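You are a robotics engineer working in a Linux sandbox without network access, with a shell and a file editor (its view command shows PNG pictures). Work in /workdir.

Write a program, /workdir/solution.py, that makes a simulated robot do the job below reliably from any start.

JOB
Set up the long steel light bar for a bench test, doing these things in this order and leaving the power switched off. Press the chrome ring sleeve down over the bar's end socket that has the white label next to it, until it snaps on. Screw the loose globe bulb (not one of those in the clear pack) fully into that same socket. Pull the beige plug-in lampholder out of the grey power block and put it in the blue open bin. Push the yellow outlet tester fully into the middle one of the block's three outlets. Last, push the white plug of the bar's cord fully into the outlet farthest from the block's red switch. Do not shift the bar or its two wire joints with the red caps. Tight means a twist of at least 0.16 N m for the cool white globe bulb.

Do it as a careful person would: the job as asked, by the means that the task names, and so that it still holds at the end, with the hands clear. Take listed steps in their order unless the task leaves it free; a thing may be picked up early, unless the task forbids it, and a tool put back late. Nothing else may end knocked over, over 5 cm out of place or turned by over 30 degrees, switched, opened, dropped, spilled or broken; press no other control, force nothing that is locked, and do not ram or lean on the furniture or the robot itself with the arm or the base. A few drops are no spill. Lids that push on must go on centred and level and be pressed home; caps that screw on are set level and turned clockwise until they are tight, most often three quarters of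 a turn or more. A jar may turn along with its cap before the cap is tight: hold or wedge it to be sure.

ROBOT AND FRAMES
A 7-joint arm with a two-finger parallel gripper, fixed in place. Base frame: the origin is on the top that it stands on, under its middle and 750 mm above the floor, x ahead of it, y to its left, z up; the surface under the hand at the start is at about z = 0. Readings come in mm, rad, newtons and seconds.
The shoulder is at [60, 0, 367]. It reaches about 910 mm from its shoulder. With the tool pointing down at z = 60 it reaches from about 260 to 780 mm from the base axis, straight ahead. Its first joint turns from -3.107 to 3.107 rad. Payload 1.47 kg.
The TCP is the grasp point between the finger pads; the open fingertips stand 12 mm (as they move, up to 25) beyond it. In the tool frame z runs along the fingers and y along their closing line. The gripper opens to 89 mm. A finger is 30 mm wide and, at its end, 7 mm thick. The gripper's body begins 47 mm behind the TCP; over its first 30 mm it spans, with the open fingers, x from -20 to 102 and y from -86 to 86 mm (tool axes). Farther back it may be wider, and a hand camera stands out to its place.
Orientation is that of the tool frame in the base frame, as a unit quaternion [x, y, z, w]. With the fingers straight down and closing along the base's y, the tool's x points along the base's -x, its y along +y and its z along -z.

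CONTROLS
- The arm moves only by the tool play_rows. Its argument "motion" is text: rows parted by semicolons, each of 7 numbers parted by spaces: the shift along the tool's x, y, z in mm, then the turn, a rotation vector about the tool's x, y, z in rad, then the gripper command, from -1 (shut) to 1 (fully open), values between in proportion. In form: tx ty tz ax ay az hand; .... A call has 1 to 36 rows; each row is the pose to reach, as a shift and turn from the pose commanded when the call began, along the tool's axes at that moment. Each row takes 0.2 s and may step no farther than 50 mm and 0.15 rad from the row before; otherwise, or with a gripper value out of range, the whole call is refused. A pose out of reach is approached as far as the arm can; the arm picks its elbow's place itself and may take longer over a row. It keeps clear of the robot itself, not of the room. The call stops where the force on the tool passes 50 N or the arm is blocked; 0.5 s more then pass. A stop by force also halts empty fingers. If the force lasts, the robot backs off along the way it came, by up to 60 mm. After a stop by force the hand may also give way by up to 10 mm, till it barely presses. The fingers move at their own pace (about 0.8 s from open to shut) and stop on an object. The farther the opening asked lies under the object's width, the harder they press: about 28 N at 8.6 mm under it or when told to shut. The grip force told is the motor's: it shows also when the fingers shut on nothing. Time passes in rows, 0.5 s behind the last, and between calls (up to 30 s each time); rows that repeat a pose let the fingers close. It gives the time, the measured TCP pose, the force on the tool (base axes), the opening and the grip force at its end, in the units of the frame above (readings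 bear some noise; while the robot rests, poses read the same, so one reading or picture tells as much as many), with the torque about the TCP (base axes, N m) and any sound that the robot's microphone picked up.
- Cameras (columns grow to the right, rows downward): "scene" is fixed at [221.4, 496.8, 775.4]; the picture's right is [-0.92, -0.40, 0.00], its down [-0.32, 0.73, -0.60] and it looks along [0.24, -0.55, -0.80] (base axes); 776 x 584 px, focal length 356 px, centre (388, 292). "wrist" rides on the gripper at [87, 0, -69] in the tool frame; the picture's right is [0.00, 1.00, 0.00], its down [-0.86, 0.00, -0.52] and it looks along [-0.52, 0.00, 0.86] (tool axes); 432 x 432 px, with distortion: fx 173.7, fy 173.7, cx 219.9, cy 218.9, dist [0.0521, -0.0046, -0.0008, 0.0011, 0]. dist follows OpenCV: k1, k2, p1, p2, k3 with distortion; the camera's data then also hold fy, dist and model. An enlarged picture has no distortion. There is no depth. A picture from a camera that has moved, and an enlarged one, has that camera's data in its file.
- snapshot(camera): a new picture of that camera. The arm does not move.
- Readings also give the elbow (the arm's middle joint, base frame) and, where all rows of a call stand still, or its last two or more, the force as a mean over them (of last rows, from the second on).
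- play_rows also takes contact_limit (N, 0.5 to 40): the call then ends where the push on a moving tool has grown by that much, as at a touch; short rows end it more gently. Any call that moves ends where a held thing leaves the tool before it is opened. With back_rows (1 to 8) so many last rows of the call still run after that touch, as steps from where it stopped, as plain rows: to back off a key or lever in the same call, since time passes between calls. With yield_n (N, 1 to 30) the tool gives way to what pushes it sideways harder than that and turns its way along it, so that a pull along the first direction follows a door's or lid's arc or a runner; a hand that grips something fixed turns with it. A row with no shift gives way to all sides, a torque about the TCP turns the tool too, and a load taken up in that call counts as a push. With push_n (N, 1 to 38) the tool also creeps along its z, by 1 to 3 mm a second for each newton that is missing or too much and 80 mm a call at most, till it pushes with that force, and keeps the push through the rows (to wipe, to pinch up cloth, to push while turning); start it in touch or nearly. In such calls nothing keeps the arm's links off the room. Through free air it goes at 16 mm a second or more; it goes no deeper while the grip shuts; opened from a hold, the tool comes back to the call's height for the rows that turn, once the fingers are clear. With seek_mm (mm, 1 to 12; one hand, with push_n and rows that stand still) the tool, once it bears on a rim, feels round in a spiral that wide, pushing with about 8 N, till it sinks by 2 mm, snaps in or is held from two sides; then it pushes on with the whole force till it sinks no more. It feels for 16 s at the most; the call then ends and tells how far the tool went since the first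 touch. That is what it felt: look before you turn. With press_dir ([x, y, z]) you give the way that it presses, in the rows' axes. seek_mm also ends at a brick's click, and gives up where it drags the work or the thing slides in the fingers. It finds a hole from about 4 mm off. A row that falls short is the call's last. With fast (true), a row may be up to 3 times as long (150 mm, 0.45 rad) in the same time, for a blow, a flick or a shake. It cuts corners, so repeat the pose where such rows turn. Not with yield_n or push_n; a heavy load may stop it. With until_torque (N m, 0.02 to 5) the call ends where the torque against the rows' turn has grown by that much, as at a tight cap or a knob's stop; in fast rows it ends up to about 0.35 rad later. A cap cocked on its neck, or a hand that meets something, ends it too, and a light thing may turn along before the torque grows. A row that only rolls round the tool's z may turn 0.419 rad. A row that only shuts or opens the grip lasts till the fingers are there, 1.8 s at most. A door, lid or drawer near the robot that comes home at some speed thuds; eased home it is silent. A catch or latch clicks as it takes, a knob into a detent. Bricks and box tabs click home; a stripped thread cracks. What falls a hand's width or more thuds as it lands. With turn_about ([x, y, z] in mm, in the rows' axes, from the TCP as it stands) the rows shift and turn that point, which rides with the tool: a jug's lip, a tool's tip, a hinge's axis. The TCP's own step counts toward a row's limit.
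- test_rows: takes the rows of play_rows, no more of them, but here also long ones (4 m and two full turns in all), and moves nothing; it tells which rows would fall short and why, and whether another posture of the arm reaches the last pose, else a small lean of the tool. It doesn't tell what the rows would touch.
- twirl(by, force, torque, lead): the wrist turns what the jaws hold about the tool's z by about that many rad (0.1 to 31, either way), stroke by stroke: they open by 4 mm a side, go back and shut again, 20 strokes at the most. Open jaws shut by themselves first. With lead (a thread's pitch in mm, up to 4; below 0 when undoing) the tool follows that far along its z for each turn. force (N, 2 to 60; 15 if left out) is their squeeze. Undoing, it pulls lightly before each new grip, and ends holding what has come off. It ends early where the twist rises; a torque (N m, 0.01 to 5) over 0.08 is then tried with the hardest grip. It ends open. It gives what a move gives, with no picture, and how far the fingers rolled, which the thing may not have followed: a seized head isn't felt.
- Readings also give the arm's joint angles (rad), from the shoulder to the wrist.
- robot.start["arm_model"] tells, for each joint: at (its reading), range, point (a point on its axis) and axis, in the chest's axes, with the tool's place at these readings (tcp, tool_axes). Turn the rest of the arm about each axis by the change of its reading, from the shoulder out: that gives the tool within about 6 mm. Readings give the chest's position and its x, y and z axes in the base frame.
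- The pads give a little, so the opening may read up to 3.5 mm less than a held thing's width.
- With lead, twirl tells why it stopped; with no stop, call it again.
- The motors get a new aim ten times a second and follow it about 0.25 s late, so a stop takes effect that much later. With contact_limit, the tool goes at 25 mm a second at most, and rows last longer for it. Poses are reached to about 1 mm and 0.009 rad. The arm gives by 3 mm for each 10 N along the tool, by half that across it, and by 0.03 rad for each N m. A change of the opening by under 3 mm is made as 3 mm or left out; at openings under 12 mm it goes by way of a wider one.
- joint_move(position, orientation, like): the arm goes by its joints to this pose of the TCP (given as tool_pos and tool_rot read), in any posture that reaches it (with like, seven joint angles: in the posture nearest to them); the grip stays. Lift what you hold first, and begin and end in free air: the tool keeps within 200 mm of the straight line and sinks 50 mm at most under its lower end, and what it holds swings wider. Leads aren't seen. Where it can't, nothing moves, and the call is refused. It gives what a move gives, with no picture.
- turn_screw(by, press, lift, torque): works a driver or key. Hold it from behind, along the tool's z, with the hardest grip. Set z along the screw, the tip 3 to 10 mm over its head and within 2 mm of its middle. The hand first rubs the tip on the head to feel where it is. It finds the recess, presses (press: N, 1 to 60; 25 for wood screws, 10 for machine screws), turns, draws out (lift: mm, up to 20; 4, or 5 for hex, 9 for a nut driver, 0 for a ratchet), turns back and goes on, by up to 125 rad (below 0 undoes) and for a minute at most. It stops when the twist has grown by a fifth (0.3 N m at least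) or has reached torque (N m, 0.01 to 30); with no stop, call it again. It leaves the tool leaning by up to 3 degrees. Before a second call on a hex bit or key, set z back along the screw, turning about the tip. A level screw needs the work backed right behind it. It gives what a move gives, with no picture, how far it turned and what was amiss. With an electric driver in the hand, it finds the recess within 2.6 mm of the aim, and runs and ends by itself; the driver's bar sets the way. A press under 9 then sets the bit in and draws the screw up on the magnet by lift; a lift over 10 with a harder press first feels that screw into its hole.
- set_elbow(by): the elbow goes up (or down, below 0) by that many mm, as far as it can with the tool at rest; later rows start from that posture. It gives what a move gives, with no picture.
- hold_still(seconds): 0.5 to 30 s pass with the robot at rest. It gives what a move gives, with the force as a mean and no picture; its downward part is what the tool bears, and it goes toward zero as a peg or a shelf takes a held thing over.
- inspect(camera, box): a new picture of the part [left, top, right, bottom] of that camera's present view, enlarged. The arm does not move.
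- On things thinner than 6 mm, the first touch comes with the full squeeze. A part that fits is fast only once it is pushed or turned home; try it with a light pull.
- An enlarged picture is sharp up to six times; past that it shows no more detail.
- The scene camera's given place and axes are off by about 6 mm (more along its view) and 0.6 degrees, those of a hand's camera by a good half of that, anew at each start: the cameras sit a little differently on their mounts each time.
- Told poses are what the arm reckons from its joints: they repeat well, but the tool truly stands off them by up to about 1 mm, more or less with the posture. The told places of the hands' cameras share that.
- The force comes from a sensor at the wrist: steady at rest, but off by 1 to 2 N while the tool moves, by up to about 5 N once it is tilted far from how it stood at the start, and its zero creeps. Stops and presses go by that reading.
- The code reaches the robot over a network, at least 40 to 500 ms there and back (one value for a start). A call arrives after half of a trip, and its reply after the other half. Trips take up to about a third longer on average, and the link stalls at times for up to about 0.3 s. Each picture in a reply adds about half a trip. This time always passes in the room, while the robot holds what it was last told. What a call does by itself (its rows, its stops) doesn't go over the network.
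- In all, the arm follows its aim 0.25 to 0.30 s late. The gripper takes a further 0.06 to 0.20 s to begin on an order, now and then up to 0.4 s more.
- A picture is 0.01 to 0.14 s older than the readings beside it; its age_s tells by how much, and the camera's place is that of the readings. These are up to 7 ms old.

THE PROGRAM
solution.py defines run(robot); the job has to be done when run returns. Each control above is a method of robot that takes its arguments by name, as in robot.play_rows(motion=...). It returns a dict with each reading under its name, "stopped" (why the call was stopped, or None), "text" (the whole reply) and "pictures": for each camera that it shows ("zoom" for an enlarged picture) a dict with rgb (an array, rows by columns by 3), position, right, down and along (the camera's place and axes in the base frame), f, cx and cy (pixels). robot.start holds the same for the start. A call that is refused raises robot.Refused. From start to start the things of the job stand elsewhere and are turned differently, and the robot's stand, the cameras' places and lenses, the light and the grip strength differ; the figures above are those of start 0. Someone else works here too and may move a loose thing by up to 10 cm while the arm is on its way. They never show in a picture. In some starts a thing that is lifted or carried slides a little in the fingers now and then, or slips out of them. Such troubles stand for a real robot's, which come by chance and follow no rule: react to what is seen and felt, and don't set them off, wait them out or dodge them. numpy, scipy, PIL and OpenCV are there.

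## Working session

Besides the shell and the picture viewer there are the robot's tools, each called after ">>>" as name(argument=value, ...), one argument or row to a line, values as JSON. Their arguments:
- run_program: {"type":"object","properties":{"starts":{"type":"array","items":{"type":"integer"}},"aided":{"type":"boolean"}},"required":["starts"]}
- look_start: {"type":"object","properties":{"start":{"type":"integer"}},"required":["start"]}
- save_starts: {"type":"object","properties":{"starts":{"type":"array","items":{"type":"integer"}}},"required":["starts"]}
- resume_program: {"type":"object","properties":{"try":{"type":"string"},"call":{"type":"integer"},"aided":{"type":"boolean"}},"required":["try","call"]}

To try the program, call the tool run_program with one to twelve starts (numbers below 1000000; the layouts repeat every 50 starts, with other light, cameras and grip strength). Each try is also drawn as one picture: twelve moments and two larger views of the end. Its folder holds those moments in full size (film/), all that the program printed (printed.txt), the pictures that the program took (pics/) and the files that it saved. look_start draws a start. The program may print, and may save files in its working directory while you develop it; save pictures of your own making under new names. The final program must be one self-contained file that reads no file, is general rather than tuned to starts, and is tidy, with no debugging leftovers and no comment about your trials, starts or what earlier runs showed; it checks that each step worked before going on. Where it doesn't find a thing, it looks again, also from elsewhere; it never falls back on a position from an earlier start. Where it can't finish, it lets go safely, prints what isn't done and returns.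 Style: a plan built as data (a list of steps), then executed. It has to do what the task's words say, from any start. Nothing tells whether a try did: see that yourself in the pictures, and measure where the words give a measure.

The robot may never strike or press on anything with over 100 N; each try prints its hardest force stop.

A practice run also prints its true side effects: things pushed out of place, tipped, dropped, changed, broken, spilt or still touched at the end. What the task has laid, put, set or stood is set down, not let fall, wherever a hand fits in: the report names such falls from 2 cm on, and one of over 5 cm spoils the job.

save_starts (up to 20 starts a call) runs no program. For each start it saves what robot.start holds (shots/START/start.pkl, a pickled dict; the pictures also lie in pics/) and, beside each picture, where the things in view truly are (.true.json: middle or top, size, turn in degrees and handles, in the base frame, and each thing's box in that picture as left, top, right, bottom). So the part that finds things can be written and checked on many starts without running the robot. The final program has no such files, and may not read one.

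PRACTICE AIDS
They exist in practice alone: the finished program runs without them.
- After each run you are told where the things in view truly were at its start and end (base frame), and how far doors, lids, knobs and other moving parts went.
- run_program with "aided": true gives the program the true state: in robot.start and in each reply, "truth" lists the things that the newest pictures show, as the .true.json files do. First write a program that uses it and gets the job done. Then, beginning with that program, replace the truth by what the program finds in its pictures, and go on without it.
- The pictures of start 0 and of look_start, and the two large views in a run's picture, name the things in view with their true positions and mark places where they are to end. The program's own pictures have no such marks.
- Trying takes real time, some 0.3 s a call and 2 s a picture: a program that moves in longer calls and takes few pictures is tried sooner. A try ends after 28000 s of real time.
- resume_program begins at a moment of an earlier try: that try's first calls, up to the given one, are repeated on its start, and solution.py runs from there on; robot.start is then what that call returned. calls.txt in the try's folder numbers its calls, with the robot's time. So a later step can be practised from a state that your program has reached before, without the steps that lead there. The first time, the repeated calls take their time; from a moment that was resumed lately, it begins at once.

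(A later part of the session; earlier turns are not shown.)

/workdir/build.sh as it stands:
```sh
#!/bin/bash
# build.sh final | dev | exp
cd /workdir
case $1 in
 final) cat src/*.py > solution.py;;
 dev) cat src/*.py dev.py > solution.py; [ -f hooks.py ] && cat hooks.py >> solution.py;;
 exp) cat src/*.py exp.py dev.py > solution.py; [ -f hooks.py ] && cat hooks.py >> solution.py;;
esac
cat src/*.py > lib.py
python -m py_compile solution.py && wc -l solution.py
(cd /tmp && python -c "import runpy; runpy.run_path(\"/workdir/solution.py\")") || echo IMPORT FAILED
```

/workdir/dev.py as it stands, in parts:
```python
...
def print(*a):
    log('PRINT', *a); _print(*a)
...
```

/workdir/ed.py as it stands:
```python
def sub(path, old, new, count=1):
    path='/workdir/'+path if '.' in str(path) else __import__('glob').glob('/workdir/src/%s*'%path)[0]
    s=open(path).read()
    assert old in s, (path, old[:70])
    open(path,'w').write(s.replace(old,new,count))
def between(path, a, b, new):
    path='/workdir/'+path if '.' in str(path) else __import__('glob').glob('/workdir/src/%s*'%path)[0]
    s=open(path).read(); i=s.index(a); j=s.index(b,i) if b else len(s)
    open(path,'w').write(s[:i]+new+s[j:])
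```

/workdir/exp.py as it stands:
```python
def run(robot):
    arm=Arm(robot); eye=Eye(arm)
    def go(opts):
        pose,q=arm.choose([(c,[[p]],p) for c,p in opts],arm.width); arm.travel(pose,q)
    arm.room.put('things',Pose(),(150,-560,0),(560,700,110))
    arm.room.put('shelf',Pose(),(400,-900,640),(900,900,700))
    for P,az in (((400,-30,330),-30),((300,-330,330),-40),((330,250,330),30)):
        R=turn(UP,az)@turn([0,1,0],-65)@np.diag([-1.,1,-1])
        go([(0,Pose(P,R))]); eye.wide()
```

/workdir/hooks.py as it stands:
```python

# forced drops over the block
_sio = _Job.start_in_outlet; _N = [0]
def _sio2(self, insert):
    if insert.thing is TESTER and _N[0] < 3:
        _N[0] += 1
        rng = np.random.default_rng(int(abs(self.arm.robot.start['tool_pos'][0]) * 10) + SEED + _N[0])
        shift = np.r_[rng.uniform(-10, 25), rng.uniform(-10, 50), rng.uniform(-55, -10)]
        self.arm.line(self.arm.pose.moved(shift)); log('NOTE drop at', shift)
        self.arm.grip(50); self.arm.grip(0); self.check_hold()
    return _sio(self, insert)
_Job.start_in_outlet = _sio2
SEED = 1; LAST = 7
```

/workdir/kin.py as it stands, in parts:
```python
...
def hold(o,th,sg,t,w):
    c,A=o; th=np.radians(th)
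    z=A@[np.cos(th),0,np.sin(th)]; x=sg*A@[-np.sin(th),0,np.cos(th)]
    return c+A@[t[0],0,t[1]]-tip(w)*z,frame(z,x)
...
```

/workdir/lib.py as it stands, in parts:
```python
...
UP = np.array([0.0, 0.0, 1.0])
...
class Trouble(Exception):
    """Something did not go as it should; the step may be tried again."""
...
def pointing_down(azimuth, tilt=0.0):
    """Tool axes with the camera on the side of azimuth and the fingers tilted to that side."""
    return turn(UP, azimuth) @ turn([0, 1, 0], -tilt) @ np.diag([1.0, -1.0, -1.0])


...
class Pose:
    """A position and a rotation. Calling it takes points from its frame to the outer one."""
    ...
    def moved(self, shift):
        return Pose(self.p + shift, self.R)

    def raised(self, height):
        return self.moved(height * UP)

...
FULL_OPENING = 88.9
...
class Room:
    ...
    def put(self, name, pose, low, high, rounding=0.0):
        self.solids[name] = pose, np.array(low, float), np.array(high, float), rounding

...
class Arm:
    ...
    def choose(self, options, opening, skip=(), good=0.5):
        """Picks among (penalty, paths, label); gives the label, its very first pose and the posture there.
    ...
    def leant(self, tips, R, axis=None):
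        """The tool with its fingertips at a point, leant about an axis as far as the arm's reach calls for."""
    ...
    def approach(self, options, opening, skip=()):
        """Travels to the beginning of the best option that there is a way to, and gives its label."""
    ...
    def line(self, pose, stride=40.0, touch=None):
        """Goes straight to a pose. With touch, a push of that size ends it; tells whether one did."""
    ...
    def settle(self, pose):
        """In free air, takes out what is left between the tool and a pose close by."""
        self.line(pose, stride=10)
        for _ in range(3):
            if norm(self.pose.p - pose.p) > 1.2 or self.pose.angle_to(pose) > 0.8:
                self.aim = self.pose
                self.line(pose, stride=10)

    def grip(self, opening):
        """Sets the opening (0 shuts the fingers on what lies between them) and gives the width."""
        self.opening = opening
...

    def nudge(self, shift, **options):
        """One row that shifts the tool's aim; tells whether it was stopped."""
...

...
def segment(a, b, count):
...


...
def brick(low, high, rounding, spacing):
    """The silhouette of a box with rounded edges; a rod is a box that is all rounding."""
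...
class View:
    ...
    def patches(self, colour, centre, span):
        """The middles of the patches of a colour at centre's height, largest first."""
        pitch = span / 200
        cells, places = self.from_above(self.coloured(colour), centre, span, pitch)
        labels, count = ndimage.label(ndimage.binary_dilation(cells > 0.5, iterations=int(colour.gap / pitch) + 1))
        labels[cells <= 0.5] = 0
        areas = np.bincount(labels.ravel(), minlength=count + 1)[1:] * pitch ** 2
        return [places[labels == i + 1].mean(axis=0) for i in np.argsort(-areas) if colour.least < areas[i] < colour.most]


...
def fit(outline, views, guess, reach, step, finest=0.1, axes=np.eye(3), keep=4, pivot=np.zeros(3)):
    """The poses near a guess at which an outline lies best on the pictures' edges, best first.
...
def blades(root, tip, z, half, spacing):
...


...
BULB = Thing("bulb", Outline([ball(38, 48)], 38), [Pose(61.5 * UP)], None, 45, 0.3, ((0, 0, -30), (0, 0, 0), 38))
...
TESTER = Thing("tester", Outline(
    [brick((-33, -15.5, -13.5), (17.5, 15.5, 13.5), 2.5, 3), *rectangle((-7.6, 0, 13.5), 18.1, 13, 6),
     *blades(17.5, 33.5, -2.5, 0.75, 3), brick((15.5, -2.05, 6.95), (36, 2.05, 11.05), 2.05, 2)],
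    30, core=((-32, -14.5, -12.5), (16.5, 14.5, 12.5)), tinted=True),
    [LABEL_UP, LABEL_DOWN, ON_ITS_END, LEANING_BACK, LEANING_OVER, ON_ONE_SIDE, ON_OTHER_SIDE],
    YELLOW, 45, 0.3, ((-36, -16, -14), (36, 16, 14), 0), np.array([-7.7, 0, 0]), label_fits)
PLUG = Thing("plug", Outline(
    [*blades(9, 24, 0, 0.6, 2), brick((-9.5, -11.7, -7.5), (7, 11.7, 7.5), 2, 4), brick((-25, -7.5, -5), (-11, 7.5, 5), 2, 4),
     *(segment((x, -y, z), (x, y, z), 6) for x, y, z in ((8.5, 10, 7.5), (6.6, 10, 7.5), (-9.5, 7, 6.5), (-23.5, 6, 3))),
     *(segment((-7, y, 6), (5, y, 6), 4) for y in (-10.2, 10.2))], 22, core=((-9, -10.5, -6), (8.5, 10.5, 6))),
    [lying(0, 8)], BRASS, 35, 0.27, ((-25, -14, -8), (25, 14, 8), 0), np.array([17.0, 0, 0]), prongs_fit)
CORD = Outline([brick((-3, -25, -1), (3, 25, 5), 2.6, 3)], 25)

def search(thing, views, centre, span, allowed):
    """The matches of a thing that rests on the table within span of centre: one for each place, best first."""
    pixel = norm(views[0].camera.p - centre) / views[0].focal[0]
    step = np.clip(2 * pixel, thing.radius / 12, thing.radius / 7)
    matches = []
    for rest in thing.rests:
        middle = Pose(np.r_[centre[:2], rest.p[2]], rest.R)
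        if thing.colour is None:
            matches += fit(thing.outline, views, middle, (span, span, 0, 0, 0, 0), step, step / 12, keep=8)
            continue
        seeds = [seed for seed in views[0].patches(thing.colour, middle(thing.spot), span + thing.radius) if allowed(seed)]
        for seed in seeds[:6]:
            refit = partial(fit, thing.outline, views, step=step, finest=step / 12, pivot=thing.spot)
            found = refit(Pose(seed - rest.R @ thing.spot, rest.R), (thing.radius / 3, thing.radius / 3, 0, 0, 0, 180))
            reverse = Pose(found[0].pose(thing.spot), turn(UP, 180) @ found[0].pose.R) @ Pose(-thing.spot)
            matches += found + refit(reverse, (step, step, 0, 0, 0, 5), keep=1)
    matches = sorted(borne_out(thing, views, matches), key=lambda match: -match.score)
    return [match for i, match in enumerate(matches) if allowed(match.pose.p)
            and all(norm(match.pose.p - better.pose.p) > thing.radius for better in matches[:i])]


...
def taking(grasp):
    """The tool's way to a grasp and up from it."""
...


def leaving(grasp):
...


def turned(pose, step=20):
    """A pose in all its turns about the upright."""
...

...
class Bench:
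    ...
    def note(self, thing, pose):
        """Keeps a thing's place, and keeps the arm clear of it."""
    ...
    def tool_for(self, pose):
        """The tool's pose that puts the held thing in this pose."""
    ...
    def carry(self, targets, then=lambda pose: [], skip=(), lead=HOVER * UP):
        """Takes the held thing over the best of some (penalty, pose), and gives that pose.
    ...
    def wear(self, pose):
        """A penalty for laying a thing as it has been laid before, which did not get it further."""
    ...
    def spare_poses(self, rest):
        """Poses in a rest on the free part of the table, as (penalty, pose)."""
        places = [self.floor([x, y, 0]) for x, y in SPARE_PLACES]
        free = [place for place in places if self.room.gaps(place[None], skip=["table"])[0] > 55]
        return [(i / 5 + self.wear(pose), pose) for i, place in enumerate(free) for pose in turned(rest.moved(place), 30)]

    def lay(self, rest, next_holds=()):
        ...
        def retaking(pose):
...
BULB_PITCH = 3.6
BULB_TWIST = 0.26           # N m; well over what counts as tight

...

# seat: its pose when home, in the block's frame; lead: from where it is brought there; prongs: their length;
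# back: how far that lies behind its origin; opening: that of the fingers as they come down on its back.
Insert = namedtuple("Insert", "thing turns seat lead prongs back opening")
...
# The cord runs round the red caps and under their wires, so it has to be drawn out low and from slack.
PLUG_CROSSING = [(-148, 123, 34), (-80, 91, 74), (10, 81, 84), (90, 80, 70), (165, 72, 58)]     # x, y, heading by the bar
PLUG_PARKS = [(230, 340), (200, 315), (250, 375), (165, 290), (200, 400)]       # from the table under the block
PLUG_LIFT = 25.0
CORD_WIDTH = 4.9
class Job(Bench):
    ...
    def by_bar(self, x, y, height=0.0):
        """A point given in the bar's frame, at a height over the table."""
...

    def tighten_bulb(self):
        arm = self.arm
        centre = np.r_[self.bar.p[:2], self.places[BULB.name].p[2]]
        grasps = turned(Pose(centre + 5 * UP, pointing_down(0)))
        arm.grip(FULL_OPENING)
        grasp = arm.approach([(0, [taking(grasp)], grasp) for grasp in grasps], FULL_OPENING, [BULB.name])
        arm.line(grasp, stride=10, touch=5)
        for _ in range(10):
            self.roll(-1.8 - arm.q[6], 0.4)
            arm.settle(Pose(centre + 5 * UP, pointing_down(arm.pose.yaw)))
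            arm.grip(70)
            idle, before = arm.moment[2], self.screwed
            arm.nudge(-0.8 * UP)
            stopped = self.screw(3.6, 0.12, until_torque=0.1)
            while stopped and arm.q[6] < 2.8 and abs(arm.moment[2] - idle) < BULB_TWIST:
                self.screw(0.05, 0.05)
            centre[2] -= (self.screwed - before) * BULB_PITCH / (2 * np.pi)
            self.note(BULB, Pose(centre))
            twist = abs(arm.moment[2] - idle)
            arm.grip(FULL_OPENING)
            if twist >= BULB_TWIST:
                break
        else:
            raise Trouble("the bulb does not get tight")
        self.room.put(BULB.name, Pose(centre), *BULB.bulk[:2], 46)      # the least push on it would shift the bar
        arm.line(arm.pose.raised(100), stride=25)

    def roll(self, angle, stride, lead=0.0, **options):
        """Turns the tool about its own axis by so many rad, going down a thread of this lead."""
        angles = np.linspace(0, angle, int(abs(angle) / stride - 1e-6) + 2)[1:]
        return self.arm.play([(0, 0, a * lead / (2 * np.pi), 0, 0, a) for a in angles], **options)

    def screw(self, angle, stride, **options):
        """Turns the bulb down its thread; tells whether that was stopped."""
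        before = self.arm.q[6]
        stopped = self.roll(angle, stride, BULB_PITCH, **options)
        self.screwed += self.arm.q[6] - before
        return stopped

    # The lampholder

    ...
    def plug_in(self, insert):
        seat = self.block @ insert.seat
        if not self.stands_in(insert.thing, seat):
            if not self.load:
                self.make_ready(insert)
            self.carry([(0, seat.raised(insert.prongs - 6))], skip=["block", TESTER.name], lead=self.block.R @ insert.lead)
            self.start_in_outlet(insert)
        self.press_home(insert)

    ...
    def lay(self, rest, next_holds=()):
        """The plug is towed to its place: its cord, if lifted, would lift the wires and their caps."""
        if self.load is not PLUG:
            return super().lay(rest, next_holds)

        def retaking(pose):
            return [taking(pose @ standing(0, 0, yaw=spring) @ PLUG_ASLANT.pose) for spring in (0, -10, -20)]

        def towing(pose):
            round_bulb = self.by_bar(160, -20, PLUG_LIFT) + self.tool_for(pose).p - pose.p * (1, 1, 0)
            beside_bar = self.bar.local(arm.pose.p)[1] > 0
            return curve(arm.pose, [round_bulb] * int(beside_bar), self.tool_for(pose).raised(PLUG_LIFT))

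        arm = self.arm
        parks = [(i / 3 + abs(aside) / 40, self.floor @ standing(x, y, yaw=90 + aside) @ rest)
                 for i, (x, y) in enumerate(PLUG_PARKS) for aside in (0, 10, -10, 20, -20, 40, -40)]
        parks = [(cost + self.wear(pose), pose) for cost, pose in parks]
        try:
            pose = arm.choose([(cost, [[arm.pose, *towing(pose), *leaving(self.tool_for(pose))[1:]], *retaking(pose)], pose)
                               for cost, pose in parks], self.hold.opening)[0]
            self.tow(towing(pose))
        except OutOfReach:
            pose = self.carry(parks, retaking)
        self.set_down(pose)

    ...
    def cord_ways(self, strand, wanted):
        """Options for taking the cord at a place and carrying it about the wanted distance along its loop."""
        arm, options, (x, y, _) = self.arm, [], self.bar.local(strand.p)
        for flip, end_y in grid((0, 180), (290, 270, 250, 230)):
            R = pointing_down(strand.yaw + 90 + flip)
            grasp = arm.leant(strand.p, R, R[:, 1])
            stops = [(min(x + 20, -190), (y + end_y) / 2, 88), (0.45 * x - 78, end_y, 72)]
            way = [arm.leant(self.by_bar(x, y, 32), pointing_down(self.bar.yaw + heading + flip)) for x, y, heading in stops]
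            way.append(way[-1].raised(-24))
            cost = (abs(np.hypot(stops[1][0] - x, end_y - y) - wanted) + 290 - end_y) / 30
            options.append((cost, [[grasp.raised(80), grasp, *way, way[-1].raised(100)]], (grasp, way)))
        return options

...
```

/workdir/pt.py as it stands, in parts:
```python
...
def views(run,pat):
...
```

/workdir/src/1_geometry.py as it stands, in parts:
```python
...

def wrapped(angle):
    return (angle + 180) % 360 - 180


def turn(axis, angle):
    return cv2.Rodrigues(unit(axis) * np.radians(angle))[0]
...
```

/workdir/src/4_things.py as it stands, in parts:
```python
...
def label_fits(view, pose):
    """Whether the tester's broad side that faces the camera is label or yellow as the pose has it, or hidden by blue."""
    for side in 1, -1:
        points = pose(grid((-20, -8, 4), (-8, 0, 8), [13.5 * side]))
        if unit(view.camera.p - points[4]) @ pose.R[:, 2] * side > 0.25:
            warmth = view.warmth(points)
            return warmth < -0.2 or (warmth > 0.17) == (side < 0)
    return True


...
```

```bash
cd /workdir && awk '/STEP 6/{p=1} p' runs/052_start2/log.txt | sed -E "s/ M \[[^]]*\]//; s/ q \[[^]]*\]//" | grep -vE "pic|SEE" | sed -n '8,22p' | cut -c1-200; awk 'length>120{print FILENAME": "FNR": "length}' src/* | tr '\n' ' '; python -m pyflakes lib.py 2>&1 | head
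```

```text
#183 joint_move REFUSED it found no way there; nothing moved bin_lampholder>carry>travel [-0.37130111167280533, -0.1483693123883667, 0.692998520506633, 2.628383153852206, -1.1650573802828192, -0.12077
PRINT While trying to move the lampholder from the block to the bin: a move was refused: it found no way there; nothing moved.
#184 play_ recover>line t278 [374.8 213.7 214.4] F [-1.1  0.3 -0.4] w 35.1 
PRINT While clearing up: there is no free way for the arm.
#185 joint bin_lampholder>find>examine>look_at>go>travel t282 [421.9 206.6 257.6] F [-1.5  0.5 -0.9] w 35.1 
#186 joint bin_lampholder>find>examine>look_at>go>travel t283 [428.5 182.1 284.4] F [-1.   0.9 -1.1] w 35.1 
#187 joint bin_lampholder>find>examine>look_at>go>travel t285 [387.7 160.1 265.6] F [-0.9  0.6 -1. ] w 35.1 
PRINT While trying to move the lampholder from the block to the bin: the lampholder is no longer where it was.
#195 play_ recover>line t294 [240.5 104.  179.6] F [-0.2  0.2  0.1] w 51.9 
PRINT While clearing up: there is no free way for the arm.
PRINT While trying to move the lampholder from the block to the bin: there is no way to look at it.
#196 play_ recover>line t296 [240.6 104.2 179.6] F [0.  0.3 0. ] w 51.9 
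PRINT While clearing up: there is no free way for the arm.
PRINT While trying to move the lampholder from the block to the bin: there is no way to look at it.
#197 play_ recover>line t299 [240.6 104.2 179.6] F [-0.2  0.1  0.2] w 51.9 
src/3_eye.py: 195: 122 src/4_things.py: 42: 121 src/4_things.py: 83: 126 src/4_things.py: 84: 121 src/4_things.py: 100: 123 src/5_bench.py: 338: 122 src/6_job.py: 70: 122 src/6_job.py: 281: 123 src/6_job.py: 398: 124 src/6_job.py: 454: 125 
python3.13: No module named pyflakes
```

```bash
cd /workdir && python - <<'E'
from ed import *
between(6,"    def tighten_bulb(self):","    def roll(self",'''    def tighten_bulb(self):
        arm, backed_off = self.arm, False
        self.note(BULB, Pose(np.r_[self.bar.p[:2], self.places[BULB.name].p[2]]))
        grasps = turned(Pose(self.places[BULB.name].p + 5 * UP, pointing_down(0)))
        arm.grip(FULL_OPENING)
        grasp = arm.approach([(0, [taking(grasp)], grasp) for grasp in grasps], FULL_OPENING, [BULB.name])
        arm.line(grasp, stride=10, touch=5)
        for _ in range(12):
            if self.stroke(3.6) < BULB_TWIST:
                continue
            if self.screwed > BULB_LEAST_TURN or backed_off:
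                break
            backed_off = True       # tight so soon, it sits askew on the thread
            for _ in range(2):
                self.stroke(-max(0.5, min(3.6, self.screwed + 0.5)))
        else:
            raise Trouble("the bulb does not get tight")
        self.room.put(BULB.name, self.places[BULB.name], *BULB.bulk[:2], 46)    # the least push would shift the bar
        arm.line(arm.pose.raised(100), stride=25)

    def stroke(self, angle):
        """Takes a new grip on the bulb and turns it by so many rad, or till it is tight; gives the twist."""
        arm, bulb = self.arm, self.places[BULB.name]
        self.roll(-1.8 * np.sign(angle) - arm.q[6], 0.4)
        arm.settle(Pose(bulb.p + 5 * UP, pointing_down(arm.pose.yaw)))
        arm.grip(70)
        idle, before = arm.moment[2], self.screwed
        if angle > 0:
            arm.nudge(-0.8 * UP)
            stopped = self.screw(angle, 0.12, until_torque=0.1)
            while stopped and arm.q[6] < 2.8 and abs(arm.moment[2] - idle) < BULB_TWIST:
                self.screw(0.05, 0.05)
        else:
            self.screw(angle, 0.12)
        self.note(BULB, bulb.raised((before - self.screwed) * BULB_PITCH / (2 * np.pi)))
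        twist = abs(arm.moment[2] - idle)
        arm.grip(FULL_OPENING)
        return twist

''')
sub(6,'''BULB_TWIST = 0.26 ''','''BULB_LEAST_TURN = 6.0       # rad; its thread is about twice as long
BULB_TWIST = 0.26 ''')
sub(3,'''        return [places[labels == i + 1].mean(axis=0) for i in np.argsort(-areas) if colour.least < areas[i] < colour.most]''',
'''        return [places[labels == i + 1].mean(axis=0)
                for i in np.argsort(-areas) if colour.least < areas[i] < colour.most]''')
sub(4,'''    """Whether the tester's broad side that faces the camera is label or yellow as the pose has it, or hidden by blue."""''','''    """Whether the tester's broad side that faces the camera is label or yellow, as the pose has it.

    Blue there is some other thing in the way, which tells nothing.
    """''')
sub(4,'''    [*blades(9, 24, 0, 0.6, 2), brick((-9.5, -11.7, -7.5), (7, 11.7, 7.5), 2, 4), brick((-25, -7.5, -5), (-11, 7.5, 5), 2, 4),
     *(segment((x, -y, z), (x, y, z), 6) for x, y, z in ((8.5, 10, 7.5), (6.6, 10, 7.5), (-9.5, 7, 6.5), (-23.5, 6, 3))),
''','''    [*blades(9, 24, 0, 0.6, 2), brick((-9.5, -11.7, -7.5), (7, 11.7, 7.5), 2, 4),
     brick((-25, -7.5, -5), (-11, 7.5, 5), 2, 4),
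     *(segment((x, -y, z), (x, y, z), 6)
       for x, y, z in ((8.5, 10, 7.5), (6.6, 10, 7.5), (-9.5, 7, 6.5), (-23.5, 6, 3))),
''')
sub(4,'''        seeds = [seed for seed in views[0].patches(thing.colour, middle(thing.spot), span + thing.radius) if allowed(seed)]
        for seed in seeds[:6]:
            refit = partial(fit, thing.outline, views, step=step, finest=step / 12, pivot=thing.spot)
''','''        seeds = views[0].patches(thing.colour, middle(thing.spot), span + thing.radius)
        for seed in list(filter(allowed, seeds))[:6]:
''')
sub(4,'''    matches = []
    for rest in thing.rests:
        middle''','''    refit = partial(fit, thing.outline, views, step=step, finest=step / 12, pivot=thing.spot)
    matches = []
    for rest in thing.rests:
        middle''')
sub(4,"matches += fit(thing.outline, views, middle, (span, span, 0, 0, 0, 0), step, step / 12, keep=8)","matches += refit(middle, (span, span, 0, 0, 0, 0), keep=8)")
sub(5,'''        return [(i / 5 + self.wear(pose), pose) for i, place in enumerate(free) for pose in turned(rest.moved(place), 30)]''','''        return [(i / 5 + self.wear(pose), pose)
                for i, place in enumerate(free) for pose in turned(rest.moved(place), 30)]''')
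sub(6,'''# seat: its pose when home, in the block's frame; lead: from where it is brought there; prongs: their length;
# back: how far that lies behind its origin; opening: that of the fingers as they come down on its back.''','''# seat: its pose when home, in the block's frame; lead: from where it is brought there; prongs: their length;
# back: how far its back lies behind its origin; opening: that of the fingers as they come down on its back.''')
sub(6,'''PLUG_CROSSING = [(-148, 123, 34), (-80, 91, 74), (10, 81, 84), (90, 80, 70), (165, 72, 58)]     # x, y, heading by the bar
PLUG_PARKS = [(230, 340), (200, 315), (250, 375), (165, 290), (200, 400)]       # from the table under the block
''','''# The crossing is given as (x, y, heading) in the bar's frame, the places to park from the table under the block.
PLUG_CROSSING = [(-148, 123, 34), (-80, 91, 74), (10, 81, 84), (90, 80, 70), (165, 72, 58)]
PLUG_PARKS = [(230, 340), (200, 315), (250, 375), (165, 290), (200, 400)]
''')
sub(6,'''            self.carry([(0, seat.raised(insert.prongs - 6))], skip=["block", TESTER.name], lead=self.block.R @ insert.lead)
''','''            self.carry([(0, seat.raised(insert.prongs - 6))], skip=["block", TESTER.name],
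                       lead=self.block.R @ insert.lead)
''')
sub(6,'''            pose = arm.choose([(cost, [[arm.pose, *towing(pose), *leaving(self.tool_for(pose))[1:]], *retaking(pose)], pose)
                               for cost, pose in parks], self.hold.opening)[0]
''','''            options = [(cost, [[arm.pose, *towing(pose), *leaving(self.tool_for(pose))[1:]], *retaking(pose)], pose)
                       for cost, pose in parks]
            pose = arm.choose(options, self.hold.opening)[0]
''')
sub(6,'''            way = [arm.leant(self.by_bar(x, y, 32), pointing_down(self.bar.yaw + heading + flip)) for x, y, heading in stops]
''','''            way = [arm.leant(self.by_bar(x, y, 32), pointing_down(self.bar.yaw + heading + flip))
                   for x, y, heading in stops]
''')
E
awk 'length>120{print FILENAME": "FNR": "length}' src/*; rm -f hooks.py; ./build.sh dev; echo; python - <<'E'
import re
s=open('/workdir/lib.py').read()
for n in sorted(set(re.findall(r'def (\w+)',s)+re.findall(r'^([A-Z_]+) =',s,re.M))):
    if len(re.findall(r'\b'+n+r'\b',s))<2: print('unused',n)
E
nproc; OMP_NUM_THREADS=1 timeout 500 python fake.py 0 2 7 9 16 2>&1 | tail -8
```

```text
2004 solution.py

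unused __call__
unused __matmul__
unused run
unused wrapped
2

Traceback (most recent call last):
  File "/workdir/fake.py", line 82, in <module>
    for r in P.imap(dry,[int(a) for a in sys.argv[1:]] or range(35)): print(r,flush=True)
             ~~~~~~^^^^^^^^^^^^^^^^^^^^^^^^^^^^^^^^^^^^^^^^^^^^^^^^^
TypeError: Dry.track() got an unexpected keyword argument 'share'
```

```bash
cd /workdir && grep -n "wrapped" *.py | grep -v -E "^(lib|solution)" | head -3; python - <<'E'
from ed import *
sub(1,'''def wrapped(angle):
    return (angle + 180) % 360 - 180


''','')
E
sed -i 's/def track(self, *thing, *pose)/def track(self, thing, pose, share=1)/; s/def track(s, *thing, *pose)/def track(s, thing, pose, share=1)/' fake.py; grep -n "def track" fake.py; ./build.sh dev; OMP_NUM_THREADS=1 timeout 500 python fake.py 0 2 7 9 16 2>&1 | tail -8
```

```text
pt3.py:19:        R.setdefault((s['tag'].split('>')[-2],k),[]).append((m.score,norm((m.pose.p-P.p)[:2]),abs(wrapped(m.pose.yaw-P.yaw)),m.score-w.score))
t3.py:9:        return '%.2f(%.1f,%.1f%s)'%(m.score,e[0],e[1],'' if yaw is None else ',%.0f'%wrapped(m.pose.yaw-yaw))+('!!' if norm(e[:2])>12 else '')
31:    def track(s, thing, pose, share=1): return pose
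2000 solution.py

Traceback (most recent call last):
  File "/workdir/fake.py", line 82, in <module>
    for r in P.imap(dry,[int(a) for a in sys.argv[1:]] or range(35)): print(r,flush=True)
             ~~~~~~^^^^^^^^^^^^^^^^^^^^^^^^^^^^^^^^^^^^^^^^^^^^^^^^^
TypeError: Dry.pick() got an unexpected keyword argument 'skip'
```

```bash
cd /workdir && grep -n -A4 "def pick" fake.py
```

```text
35:    def pick(s,*a):
36-        s.closing=True
37-        try: super().pick(*a); s.picks+=1
38-        finally: s.closing=False
39-    def touch_down(s,pose,force=0,beyond=0): s.arm.line(s.tool_for(pose)); return 0
```

```bash
cd /workdir && sed -i 's/def pick(s,\*a):/def pick(s,*a,**k):/; s/super().pick(\*a)/super().pick(*a,**k)/' fake.py; OMP_NUM_THREADS=1 timeout 500 python fake.py 0 2 7 9 16 2>&1 | tail -8
cat > hooks.py <<'E'

_tb2 = _Job.tighten_bulb
def _tb3(self):
    global BULB_LEAST_TURN
    if self.block.p[1] < -280: BULB_LEAST_TURN = 20
    return _tb2(self)
_Job.tighten_bulb = _tb3
E
./build.sh dev
```

```text
0 [0, 0] top122 7:p4 12:p1
2 [0, 400] top223 7:p3 12:p1
7 [0, -50] top122 7:p4 12:p1
9 [-50, 50] top122 7:p4 12:p1
16 [-50, 0] top122 7:p4 12:p1
2007 solution.py
```

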